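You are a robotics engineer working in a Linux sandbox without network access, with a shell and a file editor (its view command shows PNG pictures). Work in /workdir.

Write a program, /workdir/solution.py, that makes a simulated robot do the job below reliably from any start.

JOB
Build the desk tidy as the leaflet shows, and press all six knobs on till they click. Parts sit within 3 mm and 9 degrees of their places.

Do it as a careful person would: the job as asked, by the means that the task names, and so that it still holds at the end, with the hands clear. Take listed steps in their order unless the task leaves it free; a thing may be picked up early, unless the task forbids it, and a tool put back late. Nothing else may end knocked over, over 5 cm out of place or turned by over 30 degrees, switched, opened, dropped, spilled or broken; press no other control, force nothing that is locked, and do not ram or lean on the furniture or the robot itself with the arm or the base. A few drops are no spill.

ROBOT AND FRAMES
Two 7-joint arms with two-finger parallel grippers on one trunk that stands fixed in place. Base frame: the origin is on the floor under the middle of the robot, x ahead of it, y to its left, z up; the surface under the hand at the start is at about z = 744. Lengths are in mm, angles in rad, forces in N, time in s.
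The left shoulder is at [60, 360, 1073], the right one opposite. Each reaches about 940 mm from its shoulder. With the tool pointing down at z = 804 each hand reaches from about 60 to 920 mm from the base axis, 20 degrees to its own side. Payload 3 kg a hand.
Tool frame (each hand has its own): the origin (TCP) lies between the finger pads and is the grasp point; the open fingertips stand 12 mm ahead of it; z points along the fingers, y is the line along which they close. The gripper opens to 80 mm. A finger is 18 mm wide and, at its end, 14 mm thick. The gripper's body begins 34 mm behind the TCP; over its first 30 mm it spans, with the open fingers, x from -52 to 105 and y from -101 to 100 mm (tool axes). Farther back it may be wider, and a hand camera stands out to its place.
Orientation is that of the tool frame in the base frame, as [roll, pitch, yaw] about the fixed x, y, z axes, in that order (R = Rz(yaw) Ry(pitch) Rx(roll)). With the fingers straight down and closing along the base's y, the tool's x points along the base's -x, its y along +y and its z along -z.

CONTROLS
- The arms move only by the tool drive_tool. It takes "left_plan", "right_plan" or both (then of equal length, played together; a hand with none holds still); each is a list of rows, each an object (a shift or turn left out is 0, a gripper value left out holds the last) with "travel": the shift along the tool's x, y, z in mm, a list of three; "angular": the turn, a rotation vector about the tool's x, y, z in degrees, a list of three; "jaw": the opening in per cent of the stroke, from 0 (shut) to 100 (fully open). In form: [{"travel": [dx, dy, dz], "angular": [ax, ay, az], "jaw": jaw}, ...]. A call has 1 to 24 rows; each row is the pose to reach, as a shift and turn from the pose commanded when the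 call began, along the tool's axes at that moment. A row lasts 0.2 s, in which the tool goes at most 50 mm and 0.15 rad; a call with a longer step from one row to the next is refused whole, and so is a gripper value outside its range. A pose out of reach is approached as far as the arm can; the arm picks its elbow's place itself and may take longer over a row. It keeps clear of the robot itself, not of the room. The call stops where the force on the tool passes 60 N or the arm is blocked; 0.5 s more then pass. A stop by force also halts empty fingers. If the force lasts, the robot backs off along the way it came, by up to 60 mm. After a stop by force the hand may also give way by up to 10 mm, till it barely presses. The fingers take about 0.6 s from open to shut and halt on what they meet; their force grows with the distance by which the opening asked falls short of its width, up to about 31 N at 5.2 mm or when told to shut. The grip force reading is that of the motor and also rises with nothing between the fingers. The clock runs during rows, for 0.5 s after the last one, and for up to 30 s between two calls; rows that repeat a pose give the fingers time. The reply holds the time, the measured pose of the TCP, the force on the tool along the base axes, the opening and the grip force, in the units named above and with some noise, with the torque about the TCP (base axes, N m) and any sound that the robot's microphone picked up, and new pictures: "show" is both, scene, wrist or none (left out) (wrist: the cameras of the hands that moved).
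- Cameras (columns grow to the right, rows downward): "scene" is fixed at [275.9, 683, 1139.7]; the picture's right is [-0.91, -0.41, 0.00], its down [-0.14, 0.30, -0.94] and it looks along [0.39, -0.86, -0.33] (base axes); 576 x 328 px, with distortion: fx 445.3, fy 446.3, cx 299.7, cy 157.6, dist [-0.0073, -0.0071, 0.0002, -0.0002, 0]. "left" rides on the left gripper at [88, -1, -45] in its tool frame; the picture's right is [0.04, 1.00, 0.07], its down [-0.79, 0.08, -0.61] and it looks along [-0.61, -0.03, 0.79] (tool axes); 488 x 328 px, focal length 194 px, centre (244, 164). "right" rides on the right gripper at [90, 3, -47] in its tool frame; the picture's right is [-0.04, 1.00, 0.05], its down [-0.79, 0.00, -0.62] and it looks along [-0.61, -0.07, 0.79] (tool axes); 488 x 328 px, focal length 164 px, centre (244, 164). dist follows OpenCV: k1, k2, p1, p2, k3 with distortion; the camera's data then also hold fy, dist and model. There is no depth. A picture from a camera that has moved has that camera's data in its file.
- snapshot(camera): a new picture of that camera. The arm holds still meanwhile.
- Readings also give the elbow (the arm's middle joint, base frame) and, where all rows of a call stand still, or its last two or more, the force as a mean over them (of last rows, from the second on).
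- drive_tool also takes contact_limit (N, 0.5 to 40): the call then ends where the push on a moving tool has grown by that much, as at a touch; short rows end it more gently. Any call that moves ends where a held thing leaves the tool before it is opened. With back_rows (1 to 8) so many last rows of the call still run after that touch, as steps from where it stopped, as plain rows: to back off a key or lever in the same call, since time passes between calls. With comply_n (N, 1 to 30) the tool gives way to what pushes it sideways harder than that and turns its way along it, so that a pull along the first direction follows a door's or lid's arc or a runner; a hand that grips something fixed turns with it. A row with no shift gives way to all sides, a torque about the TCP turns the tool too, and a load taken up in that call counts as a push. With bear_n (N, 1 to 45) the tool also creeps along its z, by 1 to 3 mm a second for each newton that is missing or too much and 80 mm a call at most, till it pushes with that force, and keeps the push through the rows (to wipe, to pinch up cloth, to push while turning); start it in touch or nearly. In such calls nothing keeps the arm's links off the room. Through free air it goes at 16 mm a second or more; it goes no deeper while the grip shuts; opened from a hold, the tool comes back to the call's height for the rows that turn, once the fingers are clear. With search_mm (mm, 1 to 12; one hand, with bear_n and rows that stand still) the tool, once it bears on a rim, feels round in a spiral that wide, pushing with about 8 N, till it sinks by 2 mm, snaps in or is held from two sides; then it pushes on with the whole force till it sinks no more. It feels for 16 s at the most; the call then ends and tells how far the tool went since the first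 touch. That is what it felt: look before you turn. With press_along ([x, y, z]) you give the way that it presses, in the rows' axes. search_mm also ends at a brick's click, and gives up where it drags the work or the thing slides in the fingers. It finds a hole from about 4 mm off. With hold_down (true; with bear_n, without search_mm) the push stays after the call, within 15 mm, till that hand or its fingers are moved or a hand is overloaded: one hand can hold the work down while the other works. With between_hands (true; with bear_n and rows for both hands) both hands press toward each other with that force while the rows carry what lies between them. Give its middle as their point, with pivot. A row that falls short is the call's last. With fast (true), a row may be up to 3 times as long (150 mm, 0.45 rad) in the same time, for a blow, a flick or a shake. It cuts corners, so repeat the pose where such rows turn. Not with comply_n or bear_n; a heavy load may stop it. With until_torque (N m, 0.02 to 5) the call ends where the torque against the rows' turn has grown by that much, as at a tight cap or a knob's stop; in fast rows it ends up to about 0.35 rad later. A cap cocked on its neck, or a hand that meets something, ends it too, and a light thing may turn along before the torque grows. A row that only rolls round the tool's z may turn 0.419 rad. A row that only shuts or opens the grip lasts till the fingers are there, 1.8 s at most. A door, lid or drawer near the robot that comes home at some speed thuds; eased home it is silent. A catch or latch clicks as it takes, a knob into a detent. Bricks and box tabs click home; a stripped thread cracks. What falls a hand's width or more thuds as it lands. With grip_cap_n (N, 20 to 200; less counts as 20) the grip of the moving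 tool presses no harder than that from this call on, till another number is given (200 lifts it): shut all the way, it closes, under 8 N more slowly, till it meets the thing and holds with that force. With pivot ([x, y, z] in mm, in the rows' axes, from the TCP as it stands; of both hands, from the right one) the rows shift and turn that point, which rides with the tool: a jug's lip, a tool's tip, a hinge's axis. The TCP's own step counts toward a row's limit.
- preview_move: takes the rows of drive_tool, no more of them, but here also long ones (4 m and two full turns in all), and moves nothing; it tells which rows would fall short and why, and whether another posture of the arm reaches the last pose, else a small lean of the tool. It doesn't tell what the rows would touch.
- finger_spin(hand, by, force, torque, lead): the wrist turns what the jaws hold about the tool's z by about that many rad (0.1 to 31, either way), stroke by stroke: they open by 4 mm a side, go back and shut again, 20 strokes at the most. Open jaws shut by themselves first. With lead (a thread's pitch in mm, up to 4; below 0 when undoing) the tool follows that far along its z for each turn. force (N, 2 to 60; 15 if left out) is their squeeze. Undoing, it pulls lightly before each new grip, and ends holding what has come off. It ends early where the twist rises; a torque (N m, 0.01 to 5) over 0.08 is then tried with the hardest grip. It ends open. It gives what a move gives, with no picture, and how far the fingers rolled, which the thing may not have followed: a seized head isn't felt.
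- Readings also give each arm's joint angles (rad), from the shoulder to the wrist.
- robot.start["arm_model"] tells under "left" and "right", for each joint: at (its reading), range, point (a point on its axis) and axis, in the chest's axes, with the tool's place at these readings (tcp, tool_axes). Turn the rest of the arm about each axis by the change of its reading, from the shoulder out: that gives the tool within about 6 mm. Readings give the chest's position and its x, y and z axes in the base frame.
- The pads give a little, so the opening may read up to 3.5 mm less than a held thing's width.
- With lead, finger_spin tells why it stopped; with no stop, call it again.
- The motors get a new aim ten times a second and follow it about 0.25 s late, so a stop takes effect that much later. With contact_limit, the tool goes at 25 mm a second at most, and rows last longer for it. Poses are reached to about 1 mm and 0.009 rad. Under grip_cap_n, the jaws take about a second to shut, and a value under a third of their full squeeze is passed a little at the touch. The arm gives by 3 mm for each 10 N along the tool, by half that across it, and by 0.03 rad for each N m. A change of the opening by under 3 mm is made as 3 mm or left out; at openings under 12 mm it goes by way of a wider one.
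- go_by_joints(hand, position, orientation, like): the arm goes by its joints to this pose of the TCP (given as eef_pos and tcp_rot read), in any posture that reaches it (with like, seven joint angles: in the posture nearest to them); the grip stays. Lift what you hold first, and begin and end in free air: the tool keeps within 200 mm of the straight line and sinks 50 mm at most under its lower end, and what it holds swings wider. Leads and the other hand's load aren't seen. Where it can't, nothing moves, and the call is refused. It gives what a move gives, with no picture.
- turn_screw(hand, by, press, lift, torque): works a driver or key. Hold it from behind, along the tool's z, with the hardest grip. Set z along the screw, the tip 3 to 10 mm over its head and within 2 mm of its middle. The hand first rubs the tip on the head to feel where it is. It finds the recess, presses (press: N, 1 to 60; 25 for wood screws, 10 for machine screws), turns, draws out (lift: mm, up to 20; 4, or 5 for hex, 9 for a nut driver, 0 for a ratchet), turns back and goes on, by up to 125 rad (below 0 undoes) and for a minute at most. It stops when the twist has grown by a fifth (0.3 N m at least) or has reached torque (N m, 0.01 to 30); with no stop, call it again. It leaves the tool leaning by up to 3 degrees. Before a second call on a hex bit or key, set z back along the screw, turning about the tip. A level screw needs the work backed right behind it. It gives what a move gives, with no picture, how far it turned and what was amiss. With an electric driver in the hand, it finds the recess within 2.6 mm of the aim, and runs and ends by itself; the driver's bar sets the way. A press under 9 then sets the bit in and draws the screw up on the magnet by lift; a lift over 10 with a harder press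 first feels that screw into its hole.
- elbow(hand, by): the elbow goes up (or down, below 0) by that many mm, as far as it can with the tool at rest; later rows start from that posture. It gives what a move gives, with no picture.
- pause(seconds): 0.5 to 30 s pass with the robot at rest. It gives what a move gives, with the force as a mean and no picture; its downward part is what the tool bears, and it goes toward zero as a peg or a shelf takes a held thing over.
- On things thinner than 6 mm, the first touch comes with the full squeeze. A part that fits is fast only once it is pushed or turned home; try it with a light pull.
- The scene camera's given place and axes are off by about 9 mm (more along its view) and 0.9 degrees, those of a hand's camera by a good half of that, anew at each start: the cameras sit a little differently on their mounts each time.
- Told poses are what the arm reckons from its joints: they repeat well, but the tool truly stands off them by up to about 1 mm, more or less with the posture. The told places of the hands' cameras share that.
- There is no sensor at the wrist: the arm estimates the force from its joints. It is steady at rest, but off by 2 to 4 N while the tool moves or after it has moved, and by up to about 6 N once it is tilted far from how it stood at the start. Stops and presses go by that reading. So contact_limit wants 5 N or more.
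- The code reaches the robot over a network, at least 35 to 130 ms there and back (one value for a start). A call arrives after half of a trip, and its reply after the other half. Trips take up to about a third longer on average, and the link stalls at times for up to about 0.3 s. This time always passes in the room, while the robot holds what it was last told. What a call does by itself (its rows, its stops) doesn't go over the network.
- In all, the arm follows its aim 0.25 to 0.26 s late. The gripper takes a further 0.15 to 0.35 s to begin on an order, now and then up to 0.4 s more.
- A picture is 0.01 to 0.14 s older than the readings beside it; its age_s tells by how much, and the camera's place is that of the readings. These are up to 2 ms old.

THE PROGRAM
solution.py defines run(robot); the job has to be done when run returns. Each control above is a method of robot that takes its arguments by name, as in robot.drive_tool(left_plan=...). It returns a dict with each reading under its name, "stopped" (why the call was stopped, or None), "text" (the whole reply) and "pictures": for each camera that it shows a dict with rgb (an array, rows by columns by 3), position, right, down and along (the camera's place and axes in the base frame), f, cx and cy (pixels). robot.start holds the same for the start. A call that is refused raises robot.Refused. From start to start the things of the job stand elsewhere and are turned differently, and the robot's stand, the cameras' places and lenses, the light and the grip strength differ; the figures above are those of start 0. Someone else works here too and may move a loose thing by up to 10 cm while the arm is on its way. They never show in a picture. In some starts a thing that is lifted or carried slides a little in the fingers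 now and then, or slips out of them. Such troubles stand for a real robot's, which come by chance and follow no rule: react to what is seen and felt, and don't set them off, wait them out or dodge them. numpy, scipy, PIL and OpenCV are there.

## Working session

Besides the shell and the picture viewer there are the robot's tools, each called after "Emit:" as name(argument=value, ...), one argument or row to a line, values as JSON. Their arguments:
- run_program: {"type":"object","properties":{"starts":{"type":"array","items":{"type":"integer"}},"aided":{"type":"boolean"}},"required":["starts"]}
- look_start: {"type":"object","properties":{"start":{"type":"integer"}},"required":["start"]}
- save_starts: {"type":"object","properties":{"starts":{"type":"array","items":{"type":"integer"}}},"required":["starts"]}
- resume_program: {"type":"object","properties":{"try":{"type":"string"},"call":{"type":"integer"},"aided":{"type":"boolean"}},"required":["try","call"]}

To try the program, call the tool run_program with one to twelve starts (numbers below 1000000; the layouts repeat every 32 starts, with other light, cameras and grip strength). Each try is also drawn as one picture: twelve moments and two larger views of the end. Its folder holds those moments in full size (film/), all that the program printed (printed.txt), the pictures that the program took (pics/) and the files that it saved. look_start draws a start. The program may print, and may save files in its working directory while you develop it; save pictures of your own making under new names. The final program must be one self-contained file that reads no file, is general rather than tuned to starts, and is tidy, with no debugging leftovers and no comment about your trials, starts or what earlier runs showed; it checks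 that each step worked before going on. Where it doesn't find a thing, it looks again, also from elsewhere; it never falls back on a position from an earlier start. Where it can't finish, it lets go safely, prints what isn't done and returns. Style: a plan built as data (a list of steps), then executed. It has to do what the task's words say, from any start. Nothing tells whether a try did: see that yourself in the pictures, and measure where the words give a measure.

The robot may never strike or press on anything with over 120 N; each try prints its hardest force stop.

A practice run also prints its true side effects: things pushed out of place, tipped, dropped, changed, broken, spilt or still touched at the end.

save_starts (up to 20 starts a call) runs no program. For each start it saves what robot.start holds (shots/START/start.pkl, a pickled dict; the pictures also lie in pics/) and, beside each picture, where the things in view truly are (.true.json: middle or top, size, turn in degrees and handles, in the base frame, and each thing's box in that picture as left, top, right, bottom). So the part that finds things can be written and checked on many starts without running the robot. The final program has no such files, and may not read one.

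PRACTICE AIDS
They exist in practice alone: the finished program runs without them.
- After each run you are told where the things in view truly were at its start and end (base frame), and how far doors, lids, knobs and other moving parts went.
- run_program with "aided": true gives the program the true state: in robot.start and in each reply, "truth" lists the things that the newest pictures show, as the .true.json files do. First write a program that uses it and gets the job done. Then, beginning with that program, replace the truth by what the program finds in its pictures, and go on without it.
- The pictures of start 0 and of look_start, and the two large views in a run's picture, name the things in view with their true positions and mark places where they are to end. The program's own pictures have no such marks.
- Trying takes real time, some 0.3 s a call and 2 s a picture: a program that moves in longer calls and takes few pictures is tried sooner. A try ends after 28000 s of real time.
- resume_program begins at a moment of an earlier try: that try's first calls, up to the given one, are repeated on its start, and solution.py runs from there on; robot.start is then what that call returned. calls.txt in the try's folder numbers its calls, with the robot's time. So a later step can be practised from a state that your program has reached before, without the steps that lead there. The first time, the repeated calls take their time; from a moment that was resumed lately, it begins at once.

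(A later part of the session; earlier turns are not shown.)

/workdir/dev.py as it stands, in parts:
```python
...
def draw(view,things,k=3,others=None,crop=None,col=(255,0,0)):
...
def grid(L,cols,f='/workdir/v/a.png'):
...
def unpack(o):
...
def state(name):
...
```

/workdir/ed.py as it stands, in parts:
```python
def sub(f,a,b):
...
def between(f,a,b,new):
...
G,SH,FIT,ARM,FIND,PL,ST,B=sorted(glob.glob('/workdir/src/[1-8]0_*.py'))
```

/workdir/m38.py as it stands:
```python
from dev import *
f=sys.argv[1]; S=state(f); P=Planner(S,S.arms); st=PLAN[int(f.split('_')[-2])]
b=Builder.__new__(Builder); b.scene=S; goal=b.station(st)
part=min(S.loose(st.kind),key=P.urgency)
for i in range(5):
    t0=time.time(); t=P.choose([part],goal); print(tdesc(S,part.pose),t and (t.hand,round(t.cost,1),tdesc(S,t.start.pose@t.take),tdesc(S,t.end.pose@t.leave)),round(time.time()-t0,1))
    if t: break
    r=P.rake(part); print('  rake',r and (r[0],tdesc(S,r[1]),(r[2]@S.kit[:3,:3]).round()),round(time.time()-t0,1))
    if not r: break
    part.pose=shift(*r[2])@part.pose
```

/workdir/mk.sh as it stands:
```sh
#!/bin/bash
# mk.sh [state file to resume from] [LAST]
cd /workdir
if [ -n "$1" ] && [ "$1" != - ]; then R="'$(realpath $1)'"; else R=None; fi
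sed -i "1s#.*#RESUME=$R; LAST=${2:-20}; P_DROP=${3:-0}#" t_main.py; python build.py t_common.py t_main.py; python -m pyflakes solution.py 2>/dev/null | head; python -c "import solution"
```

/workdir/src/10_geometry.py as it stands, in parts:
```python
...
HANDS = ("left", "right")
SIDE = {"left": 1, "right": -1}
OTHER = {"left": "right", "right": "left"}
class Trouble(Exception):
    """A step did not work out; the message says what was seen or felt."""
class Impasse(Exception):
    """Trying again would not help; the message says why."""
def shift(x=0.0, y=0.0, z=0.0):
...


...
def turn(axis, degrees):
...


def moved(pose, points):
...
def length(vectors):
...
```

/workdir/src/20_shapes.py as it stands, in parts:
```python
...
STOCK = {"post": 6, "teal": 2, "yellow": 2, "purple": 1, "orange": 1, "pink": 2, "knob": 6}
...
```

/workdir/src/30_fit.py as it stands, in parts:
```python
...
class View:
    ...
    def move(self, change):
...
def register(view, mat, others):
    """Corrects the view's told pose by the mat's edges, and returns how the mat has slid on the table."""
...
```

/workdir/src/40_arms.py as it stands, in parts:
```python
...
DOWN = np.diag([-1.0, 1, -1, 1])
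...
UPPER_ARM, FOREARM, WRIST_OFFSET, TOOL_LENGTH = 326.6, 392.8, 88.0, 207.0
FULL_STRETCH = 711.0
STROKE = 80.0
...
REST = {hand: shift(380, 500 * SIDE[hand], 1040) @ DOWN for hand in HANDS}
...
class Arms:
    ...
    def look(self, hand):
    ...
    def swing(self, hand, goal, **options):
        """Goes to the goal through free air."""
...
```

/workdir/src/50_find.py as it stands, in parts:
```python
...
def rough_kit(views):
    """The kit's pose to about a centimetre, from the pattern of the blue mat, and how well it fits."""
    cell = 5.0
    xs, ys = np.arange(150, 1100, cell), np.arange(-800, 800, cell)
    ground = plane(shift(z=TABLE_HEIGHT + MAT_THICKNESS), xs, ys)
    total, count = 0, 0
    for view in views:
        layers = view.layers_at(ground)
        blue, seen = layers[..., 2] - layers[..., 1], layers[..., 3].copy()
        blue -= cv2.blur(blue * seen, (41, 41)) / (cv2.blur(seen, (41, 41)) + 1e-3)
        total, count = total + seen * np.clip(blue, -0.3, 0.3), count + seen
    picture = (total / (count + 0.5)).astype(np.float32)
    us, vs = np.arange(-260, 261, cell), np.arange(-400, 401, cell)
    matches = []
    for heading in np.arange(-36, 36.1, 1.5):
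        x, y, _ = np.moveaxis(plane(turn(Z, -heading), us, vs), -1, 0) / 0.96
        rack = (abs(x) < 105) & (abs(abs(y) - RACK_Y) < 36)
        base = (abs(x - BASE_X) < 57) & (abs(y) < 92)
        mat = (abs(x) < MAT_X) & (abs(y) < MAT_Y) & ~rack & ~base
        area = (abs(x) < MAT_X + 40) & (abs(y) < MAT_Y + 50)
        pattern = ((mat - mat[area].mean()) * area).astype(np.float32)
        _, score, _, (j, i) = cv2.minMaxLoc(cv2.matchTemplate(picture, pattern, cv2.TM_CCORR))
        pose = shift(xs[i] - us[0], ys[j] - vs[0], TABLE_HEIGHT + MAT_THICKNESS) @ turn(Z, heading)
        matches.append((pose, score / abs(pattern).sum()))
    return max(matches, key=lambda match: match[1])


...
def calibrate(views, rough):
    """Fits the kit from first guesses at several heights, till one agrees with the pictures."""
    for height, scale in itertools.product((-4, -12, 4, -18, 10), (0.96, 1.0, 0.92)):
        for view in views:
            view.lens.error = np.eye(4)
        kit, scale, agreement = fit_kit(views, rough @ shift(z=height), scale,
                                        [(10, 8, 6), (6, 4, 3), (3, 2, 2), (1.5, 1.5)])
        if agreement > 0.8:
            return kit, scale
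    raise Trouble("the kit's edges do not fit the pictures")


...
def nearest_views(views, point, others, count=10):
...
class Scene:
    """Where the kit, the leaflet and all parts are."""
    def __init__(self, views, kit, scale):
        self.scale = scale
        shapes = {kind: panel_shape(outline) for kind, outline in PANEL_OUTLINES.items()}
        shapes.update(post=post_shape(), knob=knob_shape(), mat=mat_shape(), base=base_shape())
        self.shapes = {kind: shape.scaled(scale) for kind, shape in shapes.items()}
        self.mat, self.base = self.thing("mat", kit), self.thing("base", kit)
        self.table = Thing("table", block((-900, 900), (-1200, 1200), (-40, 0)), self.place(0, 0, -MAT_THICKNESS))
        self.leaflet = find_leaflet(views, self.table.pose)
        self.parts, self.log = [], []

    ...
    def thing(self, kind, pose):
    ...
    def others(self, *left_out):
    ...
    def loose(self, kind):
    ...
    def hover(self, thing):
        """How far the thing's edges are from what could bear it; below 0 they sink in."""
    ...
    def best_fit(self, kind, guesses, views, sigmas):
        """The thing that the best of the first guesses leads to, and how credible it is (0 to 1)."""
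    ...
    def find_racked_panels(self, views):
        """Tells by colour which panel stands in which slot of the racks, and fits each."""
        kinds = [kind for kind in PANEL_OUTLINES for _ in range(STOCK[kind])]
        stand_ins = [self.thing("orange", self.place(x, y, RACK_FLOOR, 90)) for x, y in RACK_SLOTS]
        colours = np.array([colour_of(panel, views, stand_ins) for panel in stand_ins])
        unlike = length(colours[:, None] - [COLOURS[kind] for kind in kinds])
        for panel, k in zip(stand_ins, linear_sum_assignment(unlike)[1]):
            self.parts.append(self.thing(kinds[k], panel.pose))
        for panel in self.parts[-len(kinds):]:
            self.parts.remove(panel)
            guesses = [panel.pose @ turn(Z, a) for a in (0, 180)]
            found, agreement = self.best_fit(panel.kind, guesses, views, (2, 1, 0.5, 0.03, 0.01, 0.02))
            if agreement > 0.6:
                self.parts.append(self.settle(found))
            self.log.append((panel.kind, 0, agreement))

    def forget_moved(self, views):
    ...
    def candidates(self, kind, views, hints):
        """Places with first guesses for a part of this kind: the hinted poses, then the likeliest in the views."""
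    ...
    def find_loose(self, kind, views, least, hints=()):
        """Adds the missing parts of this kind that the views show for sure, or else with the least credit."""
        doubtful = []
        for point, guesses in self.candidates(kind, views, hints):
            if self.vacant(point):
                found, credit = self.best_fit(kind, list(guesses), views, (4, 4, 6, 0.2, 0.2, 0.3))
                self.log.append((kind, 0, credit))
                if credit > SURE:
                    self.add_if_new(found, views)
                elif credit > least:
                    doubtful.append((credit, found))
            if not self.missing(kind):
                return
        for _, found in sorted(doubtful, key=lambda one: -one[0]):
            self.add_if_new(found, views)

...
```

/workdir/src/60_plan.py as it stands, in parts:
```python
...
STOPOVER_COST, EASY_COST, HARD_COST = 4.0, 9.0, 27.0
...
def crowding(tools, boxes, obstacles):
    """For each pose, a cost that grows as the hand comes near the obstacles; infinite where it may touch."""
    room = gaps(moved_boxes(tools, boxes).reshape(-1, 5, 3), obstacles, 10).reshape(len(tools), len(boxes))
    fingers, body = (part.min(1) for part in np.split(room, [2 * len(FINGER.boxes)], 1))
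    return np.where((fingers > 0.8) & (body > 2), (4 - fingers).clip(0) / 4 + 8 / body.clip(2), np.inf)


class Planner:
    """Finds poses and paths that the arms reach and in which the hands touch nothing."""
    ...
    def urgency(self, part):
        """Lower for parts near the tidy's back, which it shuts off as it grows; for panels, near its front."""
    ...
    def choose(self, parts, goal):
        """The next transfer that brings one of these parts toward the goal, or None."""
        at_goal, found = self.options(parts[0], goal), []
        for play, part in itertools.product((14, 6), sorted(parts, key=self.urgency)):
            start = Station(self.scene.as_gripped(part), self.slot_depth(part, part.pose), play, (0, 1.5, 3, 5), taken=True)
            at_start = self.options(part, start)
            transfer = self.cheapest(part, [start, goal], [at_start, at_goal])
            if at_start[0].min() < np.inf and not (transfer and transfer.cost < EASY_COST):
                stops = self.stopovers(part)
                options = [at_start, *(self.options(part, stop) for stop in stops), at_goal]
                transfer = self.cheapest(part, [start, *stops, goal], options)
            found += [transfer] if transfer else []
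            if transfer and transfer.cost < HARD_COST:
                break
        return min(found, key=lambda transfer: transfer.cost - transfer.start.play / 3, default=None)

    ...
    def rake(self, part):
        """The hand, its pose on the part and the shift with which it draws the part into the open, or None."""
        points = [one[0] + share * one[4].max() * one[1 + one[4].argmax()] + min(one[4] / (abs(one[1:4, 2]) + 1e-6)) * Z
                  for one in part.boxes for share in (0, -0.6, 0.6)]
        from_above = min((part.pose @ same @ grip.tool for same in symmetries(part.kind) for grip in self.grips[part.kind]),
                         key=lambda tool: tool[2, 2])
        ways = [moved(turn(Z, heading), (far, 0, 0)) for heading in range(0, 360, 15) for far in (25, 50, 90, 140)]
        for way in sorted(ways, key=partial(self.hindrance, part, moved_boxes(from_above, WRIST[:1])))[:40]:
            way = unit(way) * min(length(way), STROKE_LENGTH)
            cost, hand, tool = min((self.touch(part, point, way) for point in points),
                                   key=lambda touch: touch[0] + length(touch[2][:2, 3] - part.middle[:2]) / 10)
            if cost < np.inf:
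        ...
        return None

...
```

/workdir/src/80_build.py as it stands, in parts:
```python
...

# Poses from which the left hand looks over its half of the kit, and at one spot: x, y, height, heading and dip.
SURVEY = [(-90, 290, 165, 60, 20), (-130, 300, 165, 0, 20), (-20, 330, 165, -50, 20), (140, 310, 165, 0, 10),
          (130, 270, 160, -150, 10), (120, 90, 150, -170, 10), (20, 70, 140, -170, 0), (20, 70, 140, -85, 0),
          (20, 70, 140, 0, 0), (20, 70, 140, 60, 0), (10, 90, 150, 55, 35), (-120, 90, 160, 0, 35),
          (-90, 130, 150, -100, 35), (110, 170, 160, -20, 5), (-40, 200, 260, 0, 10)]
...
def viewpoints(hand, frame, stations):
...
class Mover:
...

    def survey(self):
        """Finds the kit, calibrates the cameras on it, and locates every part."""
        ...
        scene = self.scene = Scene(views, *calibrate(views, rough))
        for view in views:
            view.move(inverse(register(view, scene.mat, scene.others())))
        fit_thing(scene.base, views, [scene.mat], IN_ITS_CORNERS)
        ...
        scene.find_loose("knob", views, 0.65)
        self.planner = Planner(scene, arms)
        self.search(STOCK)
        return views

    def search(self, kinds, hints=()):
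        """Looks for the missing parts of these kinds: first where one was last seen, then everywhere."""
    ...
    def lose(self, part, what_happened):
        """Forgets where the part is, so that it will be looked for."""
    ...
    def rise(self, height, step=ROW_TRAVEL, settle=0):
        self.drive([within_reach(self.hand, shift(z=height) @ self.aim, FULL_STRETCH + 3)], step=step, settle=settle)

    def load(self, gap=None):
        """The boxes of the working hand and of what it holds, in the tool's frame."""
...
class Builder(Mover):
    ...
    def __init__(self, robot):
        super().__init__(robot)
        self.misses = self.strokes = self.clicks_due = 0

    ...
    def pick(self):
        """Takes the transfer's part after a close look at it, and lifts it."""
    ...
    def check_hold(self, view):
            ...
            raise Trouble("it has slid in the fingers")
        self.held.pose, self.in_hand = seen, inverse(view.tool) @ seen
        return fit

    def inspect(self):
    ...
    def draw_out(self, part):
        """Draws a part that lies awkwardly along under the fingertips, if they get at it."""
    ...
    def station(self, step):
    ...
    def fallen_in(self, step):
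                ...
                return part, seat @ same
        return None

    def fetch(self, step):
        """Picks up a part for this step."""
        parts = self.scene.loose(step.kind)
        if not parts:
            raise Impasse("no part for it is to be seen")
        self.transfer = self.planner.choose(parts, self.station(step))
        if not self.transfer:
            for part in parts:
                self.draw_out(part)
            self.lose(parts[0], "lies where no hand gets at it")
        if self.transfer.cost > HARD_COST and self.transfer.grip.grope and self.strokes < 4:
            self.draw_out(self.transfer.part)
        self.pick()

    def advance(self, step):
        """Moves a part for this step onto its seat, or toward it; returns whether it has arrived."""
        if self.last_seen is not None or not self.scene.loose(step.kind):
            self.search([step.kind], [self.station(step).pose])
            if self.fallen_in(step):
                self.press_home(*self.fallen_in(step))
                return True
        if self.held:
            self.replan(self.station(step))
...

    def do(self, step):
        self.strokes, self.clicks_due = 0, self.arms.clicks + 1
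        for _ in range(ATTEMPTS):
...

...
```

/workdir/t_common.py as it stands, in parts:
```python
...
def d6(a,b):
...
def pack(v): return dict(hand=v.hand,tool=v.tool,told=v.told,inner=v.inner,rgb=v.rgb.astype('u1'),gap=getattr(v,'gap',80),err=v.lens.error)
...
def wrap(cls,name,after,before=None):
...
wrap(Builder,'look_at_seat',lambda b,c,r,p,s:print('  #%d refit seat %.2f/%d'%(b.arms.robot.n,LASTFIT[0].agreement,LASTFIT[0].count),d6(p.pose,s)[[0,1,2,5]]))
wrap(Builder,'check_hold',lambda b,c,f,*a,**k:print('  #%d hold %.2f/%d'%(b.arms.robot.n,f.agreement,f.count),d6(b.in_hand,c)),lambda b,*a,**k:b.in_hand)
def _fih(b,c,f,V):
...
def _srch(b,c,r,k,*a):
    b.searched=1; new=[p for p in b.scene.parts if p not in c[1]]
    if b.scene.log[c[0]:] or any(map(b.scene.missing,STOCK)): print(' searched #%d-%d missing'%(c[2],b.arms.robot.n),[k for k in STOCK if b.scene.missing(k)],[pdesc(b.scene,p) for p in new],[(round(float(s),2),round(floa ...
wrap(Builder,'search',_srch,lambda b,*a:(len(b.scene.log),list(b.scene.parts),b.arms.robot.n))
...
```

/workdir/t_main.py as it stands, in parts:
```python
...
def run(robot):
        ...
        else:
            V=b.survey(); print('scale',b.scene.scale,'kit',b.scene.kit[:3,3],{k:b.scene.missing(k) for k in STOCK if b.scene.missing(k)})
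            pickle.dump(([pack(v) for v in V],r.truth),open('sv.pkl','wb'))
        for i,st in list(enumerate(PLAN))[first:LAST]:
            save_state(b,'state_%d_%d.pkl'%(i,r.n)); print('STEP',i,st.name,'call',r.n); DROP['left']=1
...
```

```bash
cd /workdir && python - <<'E'
from ed import *
sub(ARM,"FULL_STRETCH = 711.0","FULL_STRETCH = 713.0")
sub(B,"FULL_STRETCH + 3)","FULL_STRETCH + 2)")
sub(PL,"(fingers > 0.8) & (body > 2), (4 - fingers).clip(0) / 4 + 8 / body.clip(2)","(fingers > 0.8) & (body > 0.8), (4 - fingers).clip(0) / 4 + 8 / body.clip(1)")
sub(PL,"for share in (0, -0.6, 0.6)]","for share in (0, -0.5, 0.5, -0.8, 0.8)]")
sub(FIND,'''"""The kit's pose to about a centimetre, from the pattern of the blue mat, and how well it fits."""''','''"""The kit's pose to about a centimetre, from the pattern of the blue mat."""''')
sub(FIND,"    return max(matches, key=lambda match: match[1])\n","    return max(matches, key=lambda match: match[1])[0]\n")
sub(FIND,'''"""Fits the kit from first guesses at several heights, till one agrees with the pictures."""''','''"""The kit's pose and scale, fitted from first guesses at several heights till one agrees, or None."""''')
sub(FIND,'''    raise Trouble("the kit's edges do not fit the pictures")''','    return None')
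sub(FIND,"self.parts, self.log = [], []","self.parts = []")
sub(FIND,"            self.log.append((panel.kind, 0, agreement))\n","")
sub(FIND,"                self.log.append((kind, 0, credit))\n","")
between(B,"    def survey(self):","        for view in views:\n            view.move",'''    def find_kit(self):
        """Looks over the table till the kit's edges fit the pictures; returns these, its pose and its scale."""
        arms = self.arms
        overviews = [arms.look(hand) for hand in HANDS]
        for x, y, z in OVERVIEWS:
            for hand in sorted(HANDS, key=lambda hand: SIDE[hand] * arms.pose(hand)[1, 3]):
                arms.swing(hand, shift(x, y * SIDE[hand], z) @ turn(Y, 15) @ DOWN, settle=2)
            overviews += [arms.look(hand) for hand in HANDS]
            rough, views = rough_kit(overviews), list(overviews)
            for hand in HANDS:
                arms.swing(OTHER[hand], REST[OTHER[hand]], settle=0)
                self.hand = hand
                for pose in viewpoints(hand, rough, SURVEY):
                    arms.swing(hand, pose, settle=2)
                    views.append(arms.look(hand))
            fitted = calibrate(views, rough)
            if fitted:
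                return views, *fitted
        raise Impasse("the kit is not to be seen")

    def survey(self):
        """Finds the kit, calibrates the cameras on it, and locates every part."""
        views, kit, scale = self.find_kit()
        scene = self.scene = Scene(views, kit, scale)
''')
sub(B,"""        self.planner = Planner(scene, arms)
        self.search(STOCK)
        return views
""","""        self.planner = Planner(scene, self.arms)
        self.search(STOCK)
""")
sub(B,"# Poses from which the left hand looks over","OVERVIEWS = [(540, 230, 1030), (620, 160, 1100), (470, 320, 1100)]\n# Poses from which the left hand looks over")
sub(B,"""        self.held.pose, self.in_hand = seen, inverse(view.tool) @ seen
        return fit
""","""        self.held.pose, self.in_hand = seen, inverse(view.tool) @ seen
""")
between(B,"    def fetch(self, step):","    def advance(self, step):",'''    def fetch(self, step):
        """Picks up a part for this step, or first draws out one that lies awkwardly or is about to be shut off."""
        planner = self.planner
        parts = sorted(self.scene.loose(step.kind), key=planner.urgency)
        if not parts:
            raise Impasse("no part for it is to be seen")
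        transfer = self.transfer = planner.choose(parts, self.station(step))
        if not transfer:
            for part in parts:
                self.draw_out(part)
            self.dead_ends += 1
            if self.dead_ends > 3:
                raise Impasse("no hand gets at a part for it")
            self.lose(parts[0], "lies where no hand gets at it")
        if self.strokes < 4:
            if parts[0] is not transfer.part and planner.urgency(parts[0]) < 150 and abs(parts[0].pose[2, 2]) < 0.7:
                self.draw_out(parts[0])
            if transfer.cost > HARD_COST and transfer.grip.grope:
                self.draw_out(transfer.part)
        self.pick()

''')
sub(B,"self.misses = self.strokes = self.clicks_due = 0","self.misses = self.strokes = self.dead_ends = self.clicks_due = 0")
sub(B,"self.strokes, self.clicks_due = 0, self.arms.clicks + 1","self.strokes, self.dead_ends, self.clicks_due = 0, 0, self.arms.clicks + 1")
sub(PL,"itertools.product((14, 6), sorted(parts, key=self.urgency))","itertools.product((14, 6), parts)")
sub(PL,'''"""The next transfer that brings one of these parts toward the goal, or None."""''','''"""The next transfer that brings one of these parts, the first if it can, toward the goal, or None."""''')
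T='t_common.py'
sub(T,"wrap(Builder,'check_hold',lambda b,c,f,*a,**k:print('  #%d hold %.2f/%d'%(b.arms.robot.n,f.agreement,f.count),d6(b.in_hand,c)),lambda b,*a,**k:b.in_hand)",
"""_ft=fit_thing; FT=[]
def fit_thing(*a,**k):
    FT.append(_ft(*a,**k)); return FT[-1]
wrap(Builder,'check_hold',lambda b,c,f,*a,**k:print('  #%d hold %.2f/%d'%(b.arms.robot.n,FT[0].agreement,FT[0].count),d6(b.in_hand,c)),lambda b,*a,**k:(FT.clear(),b.in_hand)[1])
SLOG=[]; wrap(Scene,'best_fit',lambda S,c,r,k,*a:SLOG.append((k,0,r[1])))
wrap(Builder,'find_kit',lambda b,c,r:pickle.dump(([pack(v) for v in r[0]],b.arms.robot.truth),open('sv.pkl','wb')))""")
s=open(T).read().replace('b.scene.log','SLOG'); open(T,'w').write(s)
sub('t_main.py',"V=b.survey()","b.survey()")
sub('t_main.py',"            pickle.dump(([pack(v) for v in V],r.truth),open('sv.pkl','wb'))\n","")
s=open('dev.py').read()+'''
_bf=Scene.best_fit
def _bf2(S,k,*a):
    r=_bf(S,k,*a); S.__dict__.setdefault('log',[]).append((k,0,r[1])); return r
Scene.best_fit=_bf2
'''
open('dev.py','w').write(s)
E
sed -n 32,70p src/80_build.py; python m38.py runs/023_start12/state_0_68.pkl; cat br.py; ./mk.sh - 20 0
```

```text
    def __init__(self, robot):
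        self.arms = Arms(robot)
        self.scene = self.planner = self.transfer = None
        self.hand = HANDS[0]
        self.held = self.in_hand = self.last_seen = None

    @property
    def aim(self):
        return self.arms.aim(self.hand)

    def find_kit(self):
        """Looks over the table till the kit's edges fit the pictures; returns these, its pose and its scale."""
        arms = self.arms
        overviews = [arms.look(hand) for hand in HANDS]
        for x, y, z in OVERVIEWS:
            for hand in sorted(HANDS, key=lambda hand: SIDE[hand] * arms.pose(hand)[1, 3]):
                arms.swing(hand, shift(x, y * SIDE[hand], z) @ turn(Y, 15) @ DOWN, settle=2)
            overviews += [arms.look(hand) for hand in HANDS]
            rough, views = rough_kit(overviews), list(overviews)
            for hand in HANDS:
                arms.swing(OTHER[hand], REST[OTHER[hand]], settle=0)
                self.hand = hand
                for pose in viewpoints(hand, rough, SURVEY):
                    arms.swing(hand, pose, settle=2)
                    views.append(arms.look(hand))
            fitted = calibrate(views, rough)
            if fitted:
                return views, *fitted
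        raise Impasse("the kit is not to be seen")

    def survey(self):
        """Finds the kit, calibrates the cameras on it, and locates every part."""
        views, kit, scale = self.find_kit()
        scene = self.scene = Scene(views, kit, scale)
        for view in views:
            view.move(inverse(register(view, scene.mat, scene.others())))
        fit_thing(scene.base, views, [scene.mat], IN_ITS_CORNERS)
        scene.find_racked_panels(views)
        scene.find_loose("post", views, 0.65)
[189, 25, 1] lean90 hd0 ('right', np.float64(20.4), '[166, 25, 10] lean20 hd0', '[-113, 275, 63] lean-70 hd149') 1.1
import sys,re,glob
# compact per-step story: br.py N [maxchars per step]
for d in sorted(glob.glob('runs/*'))[-int(sys.argv[1]):] if sys.argv[1].isdigit() else ['runs/'+sys.argv[1]]:
    print('==',d); cur='pre'; ev=[]; odd=False
    def flush():
        if odd:
            s=' '.join(ev); m=int(sys.argv[2]) if len(sys.argv)>2 else 420; print(cur,s if len(s)<m else s[:m-60]+' ... '+s[-60:])
    for l in open(d+'/printed.txt'):
        l=l.strip()
        if l.startswith('STEP'): flush(); w=l.split(); cur='%s %s#%s:'%(w[1],w[-3] if w[-3] in('post','knob') else [x for x in w if x in('teal','yellow','purple','orange','pink')][0],w[-1]); ev=[]; odd=False
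        elif m:=re.match(r'pick (\w)\w+ ([\d.]+) .*?lean(-?\d+).*-> (\[.*\]) lean(-?\d+).*?(STOP)?(OVER)? t=',l): ev.append('%s%.0f(%s>%s)%s'%(m[1].upper(),float(m[2]),m[3],m[5],('H' if eval(m[4])[2]>200 else 'S') if 'STOP' in l else ''))
        elif m:=re.search(r'(TEST |in )row (\d+).*left the tool',l): ev.append(('drop' if 'TEST' in l else 'SLIP')+m[2]); odd|='TEST' not in l
        elif m:=re.match(r'searched #(\d+)-(\d+) missing (\[.*?\]) \[(.*)\] \[',l):
            ev.append('<%s%s %s>'%(m[1],' MISSING'+m[3] if m[3]!='[]' else '',re.sub(r"[' ]|(?<=[-\[,y])0(?=\.)|\.0\b",'',m[4].replace(' ',''))))
            odd|=m[3]!='[]' or int(m[2])-int(m[1])>25
        elif l.startswith('RAKE'): ev.append('rake' if 'None' not in l else 'NORAKE'); odd=True
        elif l.startswith('REROUTE'): ev.append('on' if 'True' in l else 'aside')
        elif 'WIDE2' in l: v=[float(x) for x in re.search(r'\[(.*)\]',l)[1].split()]; ev.append('insp%s(%.0f,%.0f,%.0f)'%(l.split()[2][:4],v[0],v[2],v[4]))
        elif m:=re.match(r'lower ([-\d.]+) ([-\d.]+)',l):
            if float(m[2])>0 and float(m[1])>1.5: ev.append('x'); odd|=ev[-3:]==['x']*3
        elif l.startswith('PRESS_TOP'): ev.append('PRESS'); odd=True
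        elif "'pop'" in l: ev.append('POP'); odd=True
        elif m:=re.match(r'[a-z ]+(?:post|panel|knob|divider): (.*)',l):
            if 'slipped out' not in l and 'drawn into' not in l: ev.append('!'+re.sub(r'the \w+ part ','',m[1])[:60]+'!'); odd=True
        elif re.match(r'IMPASSE|TROUBLE|FAILED|ALL DONE|Traceback|\w+Error',l): ev.append(l[:90]); odd=True
    flush()
```

Emit:
run_program(
  starts=[165,167,168,171,172,174,175,176],
  aided=true,
)

```text
start 165: the program ran to its end; ended at 869 s after 523 calls; force stops 0; side effects: none; picture: runs/025_start165/film.png
truly, at the start (base frame, mm): grooved post middle [562.0, -109.0, 793.0], turned 168.0 degrees; grooved post middle [706.0, 87.0, 793.0], turned -58.0 degrees; grooved post middle [794.0, 101.0, 783.0], turned 119.0 degrees; grooved post middle [448.0, -509.0, 793.0], turned 7.0 degrees; grooved post middle [402.0, -433.0, 783.0], turned -27.0 degrees; grooved post middle [713.0, -511.0, 783.0], turned 103.0 degrees; teal tidy panel middle [750.0, -53.0, 794.0], turned 76.0 degrees; teal tidy panel middle [546.0, -392.0, 794.0], turned 76.0 degrees; yellow tidy panel middle [576.0, -11.0, 793.0], turned -104.0 degrees; yellow tidy panel middle [604.0, -405.0, 793.0], turned 76.0 degrees; orange tidy panel middle [692.0, -39.0, 787.0], turned 76.0 degrees; purple divider middle [488.0, -378.0, 786.0], turned -104.0 degrees; pink tidy panel middle [662.0, -419.0, 779.0], turned 76.0 degrees; pink tidy panel middle [634.0, -25.0, 779.0], turned -104.0 degrees; raspberry knob middle [496.0, -33.0, 752.0], turned 38.0 degrees; raspberry knob middle [545.0, 17.0, 762.0], turned 146.0 degrees
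truly, at the end (base frame, mm): grooved post middle [718.0, -167.0, 805.0], turned -13.0 degrees; grooved post middle [686.0, -302.0, 805.0], turned 77.0 degrees; grooved post middle [635.0, -219.0, 805.0], turned 166.0 degrees; grooved post middle [651.0, -151.0, 805.0], turned 76.0 degrees; grooved post middle [618.0, -286.0, 805.0], turned 75.0 degrees; grooved post middle [703.0, -234.0, 805.0], turned 76.0 degrees; teal tidy panel middle [694.0, -267.0, 803.0], turned 76.0 degrees; teal tidy panel middle [711.0, -200.0, 803.0], turned 77.0 degrees; yellow tidy panel middle [685.0, -159.0, 802.0], turned -13.0 degrees; yellow tidy panel middle [652.0, -295.0, 802.0], turned -14.0 degrees; orange tidy panel middle [669.0, -227.0, 796.0], turned -12.0 degrees; purple divider middle [660.0, -261.0, 786.0], turned -104.0 degrees; pink tidy panel middle [626.0, -252.0, 788.0], turned 76.0 degrees; pink tidy panel middle [643.0, -185.0, 788.0], turned -103.0 degrees; raspberry knob middle [618.0, -286.0, 853.0], turned -63.0 degrees; raspberry knob middle [635.0, -218.0, 853.0], turned -35.0 degrees

start 167: the program ran to its end; ended at 1124 s after 656 calls; force stops 0; side effects: none; picture: runs/025_start167/film.png
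truly, at the start (base frame, mm): grooved post middle [718.0, 251.0, 779.0], turned 10.0 degrees; grooved post middle [566.0, 115.0, 779.0], turned -79.0 degrees; grooved post middle [895.0, 302.0, 742.0], turned 160.0 degrees; grooved post middle [553.0, -126.0, 769.0], turned 15.0 degrees; grooved post middle [587.0, -324.0, 769.0], turned -19.0 degrees; grooved post middle [832.0, -252.0, 779.0], turned 2.0 degrees; teal tidy panel middle [678.0, -165.0, 780.0], turned 92.0 degrees; teal tidy panel middle [734.0, -164.0, 780.0], turned 92.0 degrees; yellow tidy panel middle [622.0, -167.0, 779.0], turned -88.0 degrees; yellow tidy panel middle [789.0, -162.0, 779.0], turned 92.0 degrees; orange tidy panel middle [667.0, 187.0, 773.0], turned -88.0 degrees; purple divider middle [779.0, 191.0, 772.0], turned 92.0 degrees; pink tidy panel middle [723.0, 189.0, 766.0], turned 92.0 degrees; pink tidy panel middle [612.0, 186.0, 766.0], turned 92.0 degrees; raspberry knob middle [577.0, 17.0, 750.0], turned -14.0 degrees; raspberry knob middle [540.0, 297.0, 740.0], turned 45.0 degrees
truly, at the end (base frame, mm): grooved post middle [778.0, 78.0, 790.0], turned 4.0 degrees; grooved post middle [782.0, -51.0, 790.0], turned 90.0 degrees; grooved post middle [715.0, 11.0, 790.0], turned -88.0 degrees; grooved post middle [717.0, -54.0, 790.0], turned 1.0 degrees; grooved post middle [713.0, 76.0, 790.0], turned -177.0 degrees; grooved post middle [780.0, 14.0, 790.0], turned 3.0 degrees; teal tidy panel middle [779.0, 46.0, 788.0], turned 91.0 degrees; teal tidy panel middle [781.0, -18.0, 788.0], turned 93.0 degrees; yellow tidy panel middle [746.0, 77.0, 787.0], turned 1.0 degrees; yellow tidy panel middle [750.0, -52.0, 787.0], turned 3.0 degrees; orange tidy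 panel middle [748.0, 13.0, 782.0], turned 2.0 degrees; purple divider middle [748.0, -20.0, 772.0], turned 91.0 degrees; pink tidy panel middle [716.0, -21.0, 774.0], turned 92.0 degrees; pink tidy panel middle [715.0, 43.0, 774.0], turned 92.0 degrees; raspberry knob middle [782.0, -51.0, 835.0], turned -39.0 degrees; raspberry knob middle [713.0, 77.0, 835.0], turned -59.0 degrees

start 168: the program ran to its end; ended at 999 s after 601 calls; force stops 0; side effects: none; picture: runs/025_start168/film.png
truly, at the start (base frame, mm): grooved post middle [597.0, 352.0, 791.0], turned 175.0 degrees; grooved post middle [653.0, 365.0, 791.0], turned -99.0 degrees; grooved post middle [754.0, 354.0, 791.0], turned 25.0 degrees; grooved post middle [584.0, -240.0, 791.0], turned -119.0 degrees; grooved post middle [768.0, -299.0, 781.0], turned -148.0 degrees; grooved post middle [914.0, -109.0, 753.0], turned 90.0 degrees; teal tidy panel middle [677.0, -134.0, 792.0], turned -87.0 degrees; teal tidy panel middle [719.0, 241.0, 792.0], turned 93.0 degrees; yellow tidy panel middle [619.0, -137.0, 791.0], turned 93.0 degrees; yellow tidy panel middle [795.0, -128.0, 791.0], turned 93.0 degrees; orange tidy panel middle [660.0, 238.0, 786.0], turned 93.0 degrees; purple divider middle [736.0, -131.0, 785.0], turned -87.0 degrees; pink tidy panel middle [777.0, 244.0, 778.0], turned 93.0 degrees; pink tidy panel middle [601.0, 235.0, 778.0], turned 93.0 degrees; raspberry knob middle [530.0, 306.0, 750.0], turned 175.0 degrees; raspberry knob middle [545.0, -209.0, 750.0], turned -88.0 degrees
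truly, at the end (base frame, mm): grooved post middle [716.0, 53.0, 803.0], turned -89.0 degrees; grooved post middle [781.0, 125.0, 803.0], turned 3.0 degrees; grooved post middle [784.0, 57.0, 803.0], turned -176.0 degrees; grooved post middle [719.0, -15.0, 803.0], turned -178.0 degrees; grooved post middle [787.0, -12.0, 803.0], turned 3.0 degrees; grooved post middle [713.0, 122.0, 803.0], turned -176.0 degrees; teal tidy panel middle [782.0, 91.0, 801.0], turned -87.0 degrees; teal tidy panel middle [785.0, 22.0, 801.0], turned 93.0 degrees; yellow tidy panel middle [747.0, 124.0, 800.0], turned 2.0 degrees; yellow tidy panel middle [753.0, -14.0, 800.0], turned 3.0 degrees; orange tidy panel middle [750.0, 55.0, 794.0], turned -177.0 degrees; purple divider middle [751.0, 21.0, 785.0], turned -88.0 degrees; pink tidy panel middle [717.0, 19.0, 787.0], turned 93.0 degrees; pink tidy panel middle [715.0, 88.0, 787.0], turned 93.0 degrees; raspberry knob middle [719.0, -15.0, 851.0], turned -140.0 degrees; raspberry knob middle [712.0, 122.0, 851.0], turned -86.0 degrees

start 171: the program ran to its end; ended at 812 s after 511 calls; force stops 0; side effects: none; picture: runs/025_start171/film.png
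truly, at the start (base frame, mm): grooved post middle [527.0, 153.0, 798.0], turned -170.0 degrees; grooved post middle [529.0, 24.0, 798.0], turned -167.0 degrees; grooved post middle [746.0, 274.0, 787.0], turned 8.0 degrees; grooved post middle [523.0, -286.0, 798.0], turned 51.0 degrees; grooved post middle [720.0, -434.0, 787.0], turned -141.0 degrees; grooved post middle [820.0, -128.0, 787.0], turned -72.0 degrees; teal tidy panel middle [635.0, -265.0, 799.0], turned 92.0 degrees; teal tidy panel middle [755.0, -261.0, 799.0], turned 92.0 degrees; yellow tidy panel middle [742.0, 119.0, 798.0], turned -88.0 degrees; yellow tidy panel middle [695.0, -263.0, 798.0], turned 92.0 degrees; orange tidy panel middle [562.0, 113.0, 792.0], turned 92.0 degrees; purple divider middle [576.0, -267.0, 791.0], turned 92.0 degrees; pink tidy panel middle [622.0, 115.0, 784.0], turned -88.0 degrees; pink tidy panel middle [682.0, 117.0, 784.0], turned 92.0 degrees; raspberry knob middle [576.0, 38.0, 767.0], turned 136.0 degrees; raspberry knob middle [622.0, -194.0, 767.0], turned 138.0 degrees
truly, at the end (base frame, mm): grooved post middle [674.0, -73.0, 810.0], turned 179.0 degrees; grooved post middle [742.0, -1.0, 810.0], turned -178.0 degrees; grooved post middle [746.0, -141.0, 810.0], turned 92.0 degrees; grooved post middle [676.0, -143.0, 810.0], turned 2.0 degrees; grooved post middle [672.0, -3.0, 810.0], turned -178.0 degrees; grooved post middle [744.0, -71.0, 810.0], turned 2.0 degrees; teal tidy panel middle [743.0, -36.0, 808.0], turned 92.0 degrees; teal tidy panel middle [744.0, -106.0, 808.0], turned 92.0 degrees; yellow tidy panel middle [710.0, -142.0, 807.0], turned 2.0 degrees; yellow tidy panel middle [707.0, -2.0, 807.0], turned 1.0 degrees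; orange tidy panel middle [709.0, -72.0, 801.0], turned 2.0 degrees; purple divider middle [710.0, -107.0, 791.0], turned 92.0 degrees; pink tidy panel middle [673.0, -38.0, 793.0], turned -88.0 degrees; pink tidy panel middle [674.0, -109.0, 793.0], turned 93.0 degrees; raspberry knob middle [742.0, -1.0, 859.0], turned 109.0 degrees; raspberry knob middle [744.0, -71.0, 859.0], turned 130.0 degrees

start 172: the program ran to its end; ended at 1242 s after 597 calls; force stops 0; side effects: none; picture: runs/025_start172/film.png
truly, at the start (base frame, mm): grooved post middle [546.0, 30.0, 780.0], turned -120.0 degrees; grooved post middle [589.0, 308.0, 741.0], turned 135.0 degrees; grooved post middle [857.0, -29.0, 741.0], turned -94.0 degrees; grooved post middle [529.0, -40.0, 780.0], turned -89.0 degrees; grooved post middle [579.0, -399.0, 780.0], turned 161.0 degrees; grooved post middle [905.0, -337.0, 741.0], turned -92.0 degrees; teal tidy panel middle [749.0, 128.0, 781.0], turned 94.0 degrees; teal tidy panel middle [775.0, -248.0, 781.0], turned 94.0 degrees; yellow tidy panel middle [571.0, 116.0, 780.0], turned -86.0 degrees; yellow tidy panel middle [597.0, -260.0, 780.0], turned -86.0 degrees; orange tidy panel middle [631.0, 120.0, 774.0], turned -86.0 degrees; purple divider middle [715.0, -252.0, 773.0], turned -86.0 degrees; pink tidy panel middle [656.0, -256.0, 766.0], turned 94.0 degrees; pink tidy panel middle [690.0, 124.0, 766.0], turned 94.0 degrees; raspberry knob middle [542.0, 82.0, 749.0], turned 61.0 degrees; raspberry knob middle [607.0, -187.0, 749.0], turned 105.0 degrees
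truly, at the end (base frame, mm): grooved post middle [756.0, -60.0, 792.0], turned -176.0 degrees; grooved post middle [589.0, 308.0, 741.0], turned 135.0 degrees; grooved post middle [687.0, -64.0, 792.0], turned 94.0 degrees; grooved post middle [761.0, -129.0, 792.0], turned -86.0 degrees; grooved post middle [692.0, -134.0, 792.0], turned 94.0 degrees; grooved post middle [752.0, 9.0, 792.0], turned 94.0 degrees; teal tidy panel middle [749.0, 128.0, 781.0], turned 94.0 degrees; teal tidy panel middle [775.0, -248.0, 781.0], turned 94.0 degrees; yellow tidy panel middle [571.0, 116.0, 780.0], turned -86.0 degrees; yellow tidy panel middle [597.0, -260.0, 780.0], turned -86.0 degrees; orange tidy panel middle [631.0, 120.0, 774.0], turned -86.0 degrees; purple divider middle [715.0, -252.0, 773.0], turned -86.0 degrees; pink tidy panel middle [656.0, -256.0, 766.0], turned 94.0 degrees; pink tidy panel middle [690.0, 124.0, 766.0], turned 94.0 degrees; raspberry knob middle [542.0, 82.0, 749.0], turned 61.0 degrees; raspberry knob middle [607.0, -187.0, 749.0], turned 105.0 degrees

start 174: the program ran to its end; ended at 838 s after 529 calls; force stops 0; side effects: none; picture: runs/025_start174/film.png
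truly, at the start (base frame, mm): grooved post middle [596.0, 200.0, 793.0], turned -114.0 degrees; grooved post middle [715.0, 173.0, 793.0], turned -45.0 degrees; grooved post middle [792.0, -191.0, 783.0], turned 14.0 degrees; grooved post middle [495.0, -162.0, 793.0], turned -159.0 degrees; grooved post middle [523.0, -437.0, 783.0], turned -69.0 degrees; grooved post middle [643.0, -461.0, 783.0], turned 90.0 degrees; teal tidy panel middle [776.0, 42.0, 794.0], turned 75.0 degrees; teal tidy panel middle [628.0, -295.0, 794.0], turned 75.0 degrees; yellow tidy panel middle [517.0, -265.0, 793.0], turned 75.0 degrees; yellow tidy panel middle [572.0, -280.0, 793.0], turned 75.0 degrees; orange tidy panel middle [720.0, 57.0, 788.0], turned 75.0 degrees; purple divider middle [683.0, -309.0, 787.0], turned 75.0 degrees; pink tidy panel middle [665.0, 71.0, 780.0], turned 75.0 degrees; pink tidy panel middle [609.0, 86.0, 780.0], turned 75.0 degrees; raspberry knob middle [586.0, 126.0, 763.0], turned 88.0 degrees; raspberry knob middle [589.0, -103.0, 763.0], turned 18.0 degrees
truly, at the end (base frame, mm): grooved post middle [677.0, -51.0, 805.0], turned -16.0 degrees; grooved post middle [708.0, -197.0, 805.0], turned -15.0 degrees; grooved post middle [725.0, -133.0, 805.0], turned -15.0 degrees; grooved post middle [742.0, -68.0, 805.0], turned -14.0 degrees; grooved post middle [644.0, -180.0, 805.0], turned -105.0 degrees; grooved post middle [660.0, -116.0, 805.0], turned -15.0 degrees; teal tidy panel middle [717.0, -164.0, 803.0], turned -104.0 degrees; teal tidy panel middle [734.0, -101.0, 803.0], turned 75.0 degrees; yellow tidy panel middle [709.0, -60.0, 802.0], turned -15.0 degrees; yellow tidy panel middle [675.0, -189.0, 802.0], turned -14.0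 degrees; orange tidy panel middle [692.0, -124.0, 796.0], turned -14.0 degrees; purple divider middle [684.0, -157.0, 787.0], turned 75.0 degrees; pink tidy panel middle [652.0, -147.0, 789.0], turned 75.0 degrees; pink tidy panel middle [669.0, -83.0, 789.0], turned 75.0 degrees; raspberry knob middle [660.0, -115.0, 851.0], turned 165.0 degrees; raspberry knob middle [725.0, -132.0, 851.0], turned 18.0 degrees

start 175: the program ran to its end; ended at 846 s after 525 calls; force stops 0; side effects: none; picture: runs/025_start175/film.png
truly, at the start (base frame, mm): grooved post middle [491.0, 82.0, 785.0], turned -60.0 degrees; grooved post middle [513.0, -5.0, 785.0], turned -163.0 degrees; grooved post middle [743.0, 245.0, 785.0], turned -7.0 degrees; grooved post middle [450.0, -280.0, 774.0], turned -93.0 degrees; grooved post middle [450.0, -102.0, 774.0], turned 93.0 degrees; grooved post middle [700.0, -318.0, 785.0], turned -49.0 degrees; teal tidy panel middle [652.0, 162.0, 786.0], turned -91.0 degrees; teal tidy panel middle [648.0, -213.0, 786.0], turned 89.0 degrees; yellow tidy panel middle [711.0, 162.0, 785.0], turned 89.0 degrees; yellow tidy panel middle [529.0, -212.0, 785.0], turned 89.0 degrees; orange tidy panel middle [707.0, -213.0, 779.0], turned -91.0 degrees; purple divider middle [592.0, 163.0, 778.0], turned 89.0 degrees; pink tidy panel middle [588.0, -212.0, 771.0], turned 89.0 degrees; pink tidy panel middle [533.0, 164.0, 771.0], turned 89.0 degrees; raspberry knob middle [624.0, 325.0, 743.0], turned -99.0 degrees; raspberry knob middle [539.0, -64.0, 754.0], turned 84.0 degrees
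truly, at the end (base frame, mm): grooved post middle [636.0, -24.0, 796.0], turned -91.0 degrees; grooved post middle [705.0, 44.0, 796.0], turned 180.0 degrees; grooved post middle [705.0, -25.0, 796.0], turned 89.0 degrees; grooved post middle [636.0, 45.0, 796.0], turned 90.0 degrees; grooved post middle [635.0, -94.0, 796.0], turned 89.0 degrees; grooved post middle [704.0, -94.0, 796.0], turned -91.0 degrees; teal tidy panel middle [705.0, 9.0, 795.0], turned -91.0 degrees; teal tidy panel middle [704.0, -60.0, 795.0], turned 89.0 degrees; yellow tidy panel middle [669.0, -94.0, 794.0], turned -1.0 degrees; yellow tidy panel middle [670.0, 44.0, 794.0], turned -1.0 degrees; orange tidy panel middle [671.0, -25.0, 788.0], turned 179.0 degrees; purple divider middle [670.0, -60.0, 778.0], turned 89.0 degrees; pink tidy panel middle [635.0, -59.0, 780.0], turned 89.0 degrees; pink tidy panel middle [637.0, 10.0, 780.0], turned 90.0 degrees; raspberry knob middle [635.0, -94.0, 844.0], turned -38.0 degrees; raspberry knob middle [705.0, -25.0, 844.0], turned 114.0 degrees

start 176: the program ran to its end; ended at 868 s after 537 calls; force stops 0; side effects: none; picture: runs/025_start176/film.png
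truly, at the start (base frame, mm): grooved post middle [571.0, 207.0, 785.0], turned -67.0 degrees; grooved post middle [493.0, 75.0, 795.0], turned -40.0 degrees; grooved post middle [727.0, 23.0, 795.0], turned 179.0 degrees; grooved post middle [506.0, -484.0, 785.0], turned 83.0 degrees; grooved post middle [511.0, -133.0, 795.0], turned -174.0 degrees; grooved post middle [675.0, -510.0, 785.0], turned -15.0 degrees; teal tidy panel middle [694.0, 11.0, 796.0], turned 84.0 degrees; teal tidy panel middle [528.0, 29.0, 796.0], turned 84.0 degrees; yellow tidy panel middle [638.0, 17.0, 795.0], turned 84.0 degrees; yellow tidy panel middle [491.0, -321.0, 795.0], turned -96.0 degrees; orange tidy panel middle [583.0, 23.0, 790.0], turned 84.0 degrees; purple divider middle [656.0, -338.0, 789.0], turned -96.0 degrees; pink tidy panel middle [601.0, -332.0, 782.0], turned -96.0 degrees; pink tidy panel middle [546.0, -326.0, 782.0], turned -96.0 degrees; raspberry knob middle [422.0, -174.0, 756.0], turned -13.0 degrees; raspberry knob middle [555.0, -204.0, 766.0], turned -159.0 degrees
truly, at the end (base frame, mm): grooved post middle [612.0, -92.0, 806.0], turned -95.0 degrees; grooved post middle [606.0, -157.0, 806.0], turned -95.0 degrees; grooved post middle [669.0, -163.0, 806.0], turned 174.0 degrees; grooved post middle [599.0, -221.0, 806.0], turned 83.0 degrees; grooved post middle [676.0, -99.0, 806.0], turned 173.0 degrees; grooved post middle [663.0, -228.0, 806.0], turned -99.0 degrees; teal tidy panel middle [666.0, -195.0, 805.0], turned 85.0 degrees; teal tidy panel middle [672.0, -131.0, 805.0], turned 84.0 degrees; yellow tidy panel middle [630.0, -224.0, 804.0], turned -6.0 degrees; yellow tidy panel middle [644.0, -96.0, 804.0], turned -6.0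 degrees; orange tidy panel middle [637.0, -160.0, 798.0], turned -6.0 degrees; purple divider middle [634.0, -192.0, 789.0], turned -96.0 degrees; pink tidy panel middle [603.0, -189.0, 791.0], turned -96.0 degrees; pink tidy panel middle [609.0, -125.0, 791.0], turned -96.0 degrees; raspberry knob middle [605.0, -156.0, 851.0], turned -111.0 degrees; raspberry knob middle [670.0, -163.0, 851.0], turned -169.0 degrees
```

```bash
cd /workdir; python br.py 8 600
```

```text
== runs/025_start165
18 knob#459: R3(14>15) !is not where it was! <465 knob@[-178,122,-2]z[,-,1]y> R3(-15>-15)
19 knob#500: R3(-15>-15) ALL DONE
== runs/025_start167
2 post#110: L16(-20>-20)S R2(10>10) SLIP10 <142 post@[-132,36,11]z[1,.1,]y> L7(-50>40) x
3 post#184: L6(-50>39) SLIP6 <194 post@[-32,259,19]z[-.2,1,-.2]y.04> L13(-52>49)
8 yellow#317: L3(0>0) !it has slid in the fingers! insp0.82(0,9,1) on
10 purple#369: L6(0>0) x x x !it does not go in! insp0.90(1,7,-1) on
11 orange#421: L4(0>0) x x x !it does not go in! insp0.90(-2,7,2) on
19 knob#630: L3(-14>-15) ALL DONE
== runs/025_start168
2 post#111: R2(-10>-9) SLIP13 <121 post@[67,-215,27]z[.2,1,-]y> R6(40>-50)
5 post#198: rake <208 post@[210,-225,1]z[1,-,-]y> R17(-29>60)S R2(-20>-19) x
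16 knob#486: R3(15>14) !is not where it was! <493 knob@[-177,-137,-2]z[,-,1]y> L3(15>14)
19 knob#578: L2(0>0) ALL DONE
== runs/025_start171
19 knob#487: R2(0>0) ALL DONE
== runs/025_start172
pre <68 MISSING['post'] >
0 post#135: rake <144 MISSING['post'] post@[186,1,1]z[-1,.1,-]y> rake <234 MISSING['post'] post@[186,25,1]z[-1,.1,-]y> R23(20>-70)S R2(0>0)
1 post#358: R22(20>-70)S SLIP23 <367 MISSING['post'] post@[15,44,52]z[-,-,1]y> L2(9>9)
5 post#527: <527 MISSING['post'] > IMPASSE no part for it is to be seen FAILED
== runs/025_start174
0 post#68: R2(0>0) x x x x
19 knob#504: R3(-14>-14) ALL DONE
== runs/025_start175
5 post#181: L2(0>0) x x x
19 knob#504: L3(14>15) ALL DONE
== runs/025_start176
2 post#124: R2(0>0) !is not where it was! <130 post@[129,-372,29]z[-,,1]y> R2(0>0)
19 knob#506: L3(14>15) ALL DONE
```

```bash
cd /workdir && cat > m41.py <<'E'
from dev import *
run=sys.argv[1]; kind=sys.argv[2]; c=np.array(eval(sys.argv[3]),float)
O,T=pickle.load(open(f'runs/{run}/sv.pkl','rb')); V=[unpack(o) for o in O]
S=state(sorted(glob.glob(f'runs/{run}/state_0_*'),key=lambda f:int(f[:-4].split('_')[-1]))[0])
for v in V: v.move(inverse(register(v,S.mat,S.others())))
print(moved(inverse(S.kit),c)/S.scale); S.parts=[p for p in S.parts if length(p.middle-c)>30]
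N=nearest_views(V,c+15*Z,S.others(),12); best=(None,0)
for i,(p,g) in enumerate(S.candidates(kind,V,())):
    if length((p-c)[:2])<50:
        g=list(g); f,cr=S.best_fit(kind,g,V,(4,4,6,.2,.2,.3)); print(i,p-c,g[0][:3,3]-c,g[0][:3,2],cr,f and (f.position-c,f.pose[:3,2],S.hover(f)))
        if cr>best[1]: best=(f,cr)
th=best[0] or S.thing(kind,shift(*c))
grid([draw(v,[th],3,S.others(),300) for v in N],4)
E
python m41.py 025_start172 post 589,308,741
```

```text
[-60.02 380.75   0.46]
```

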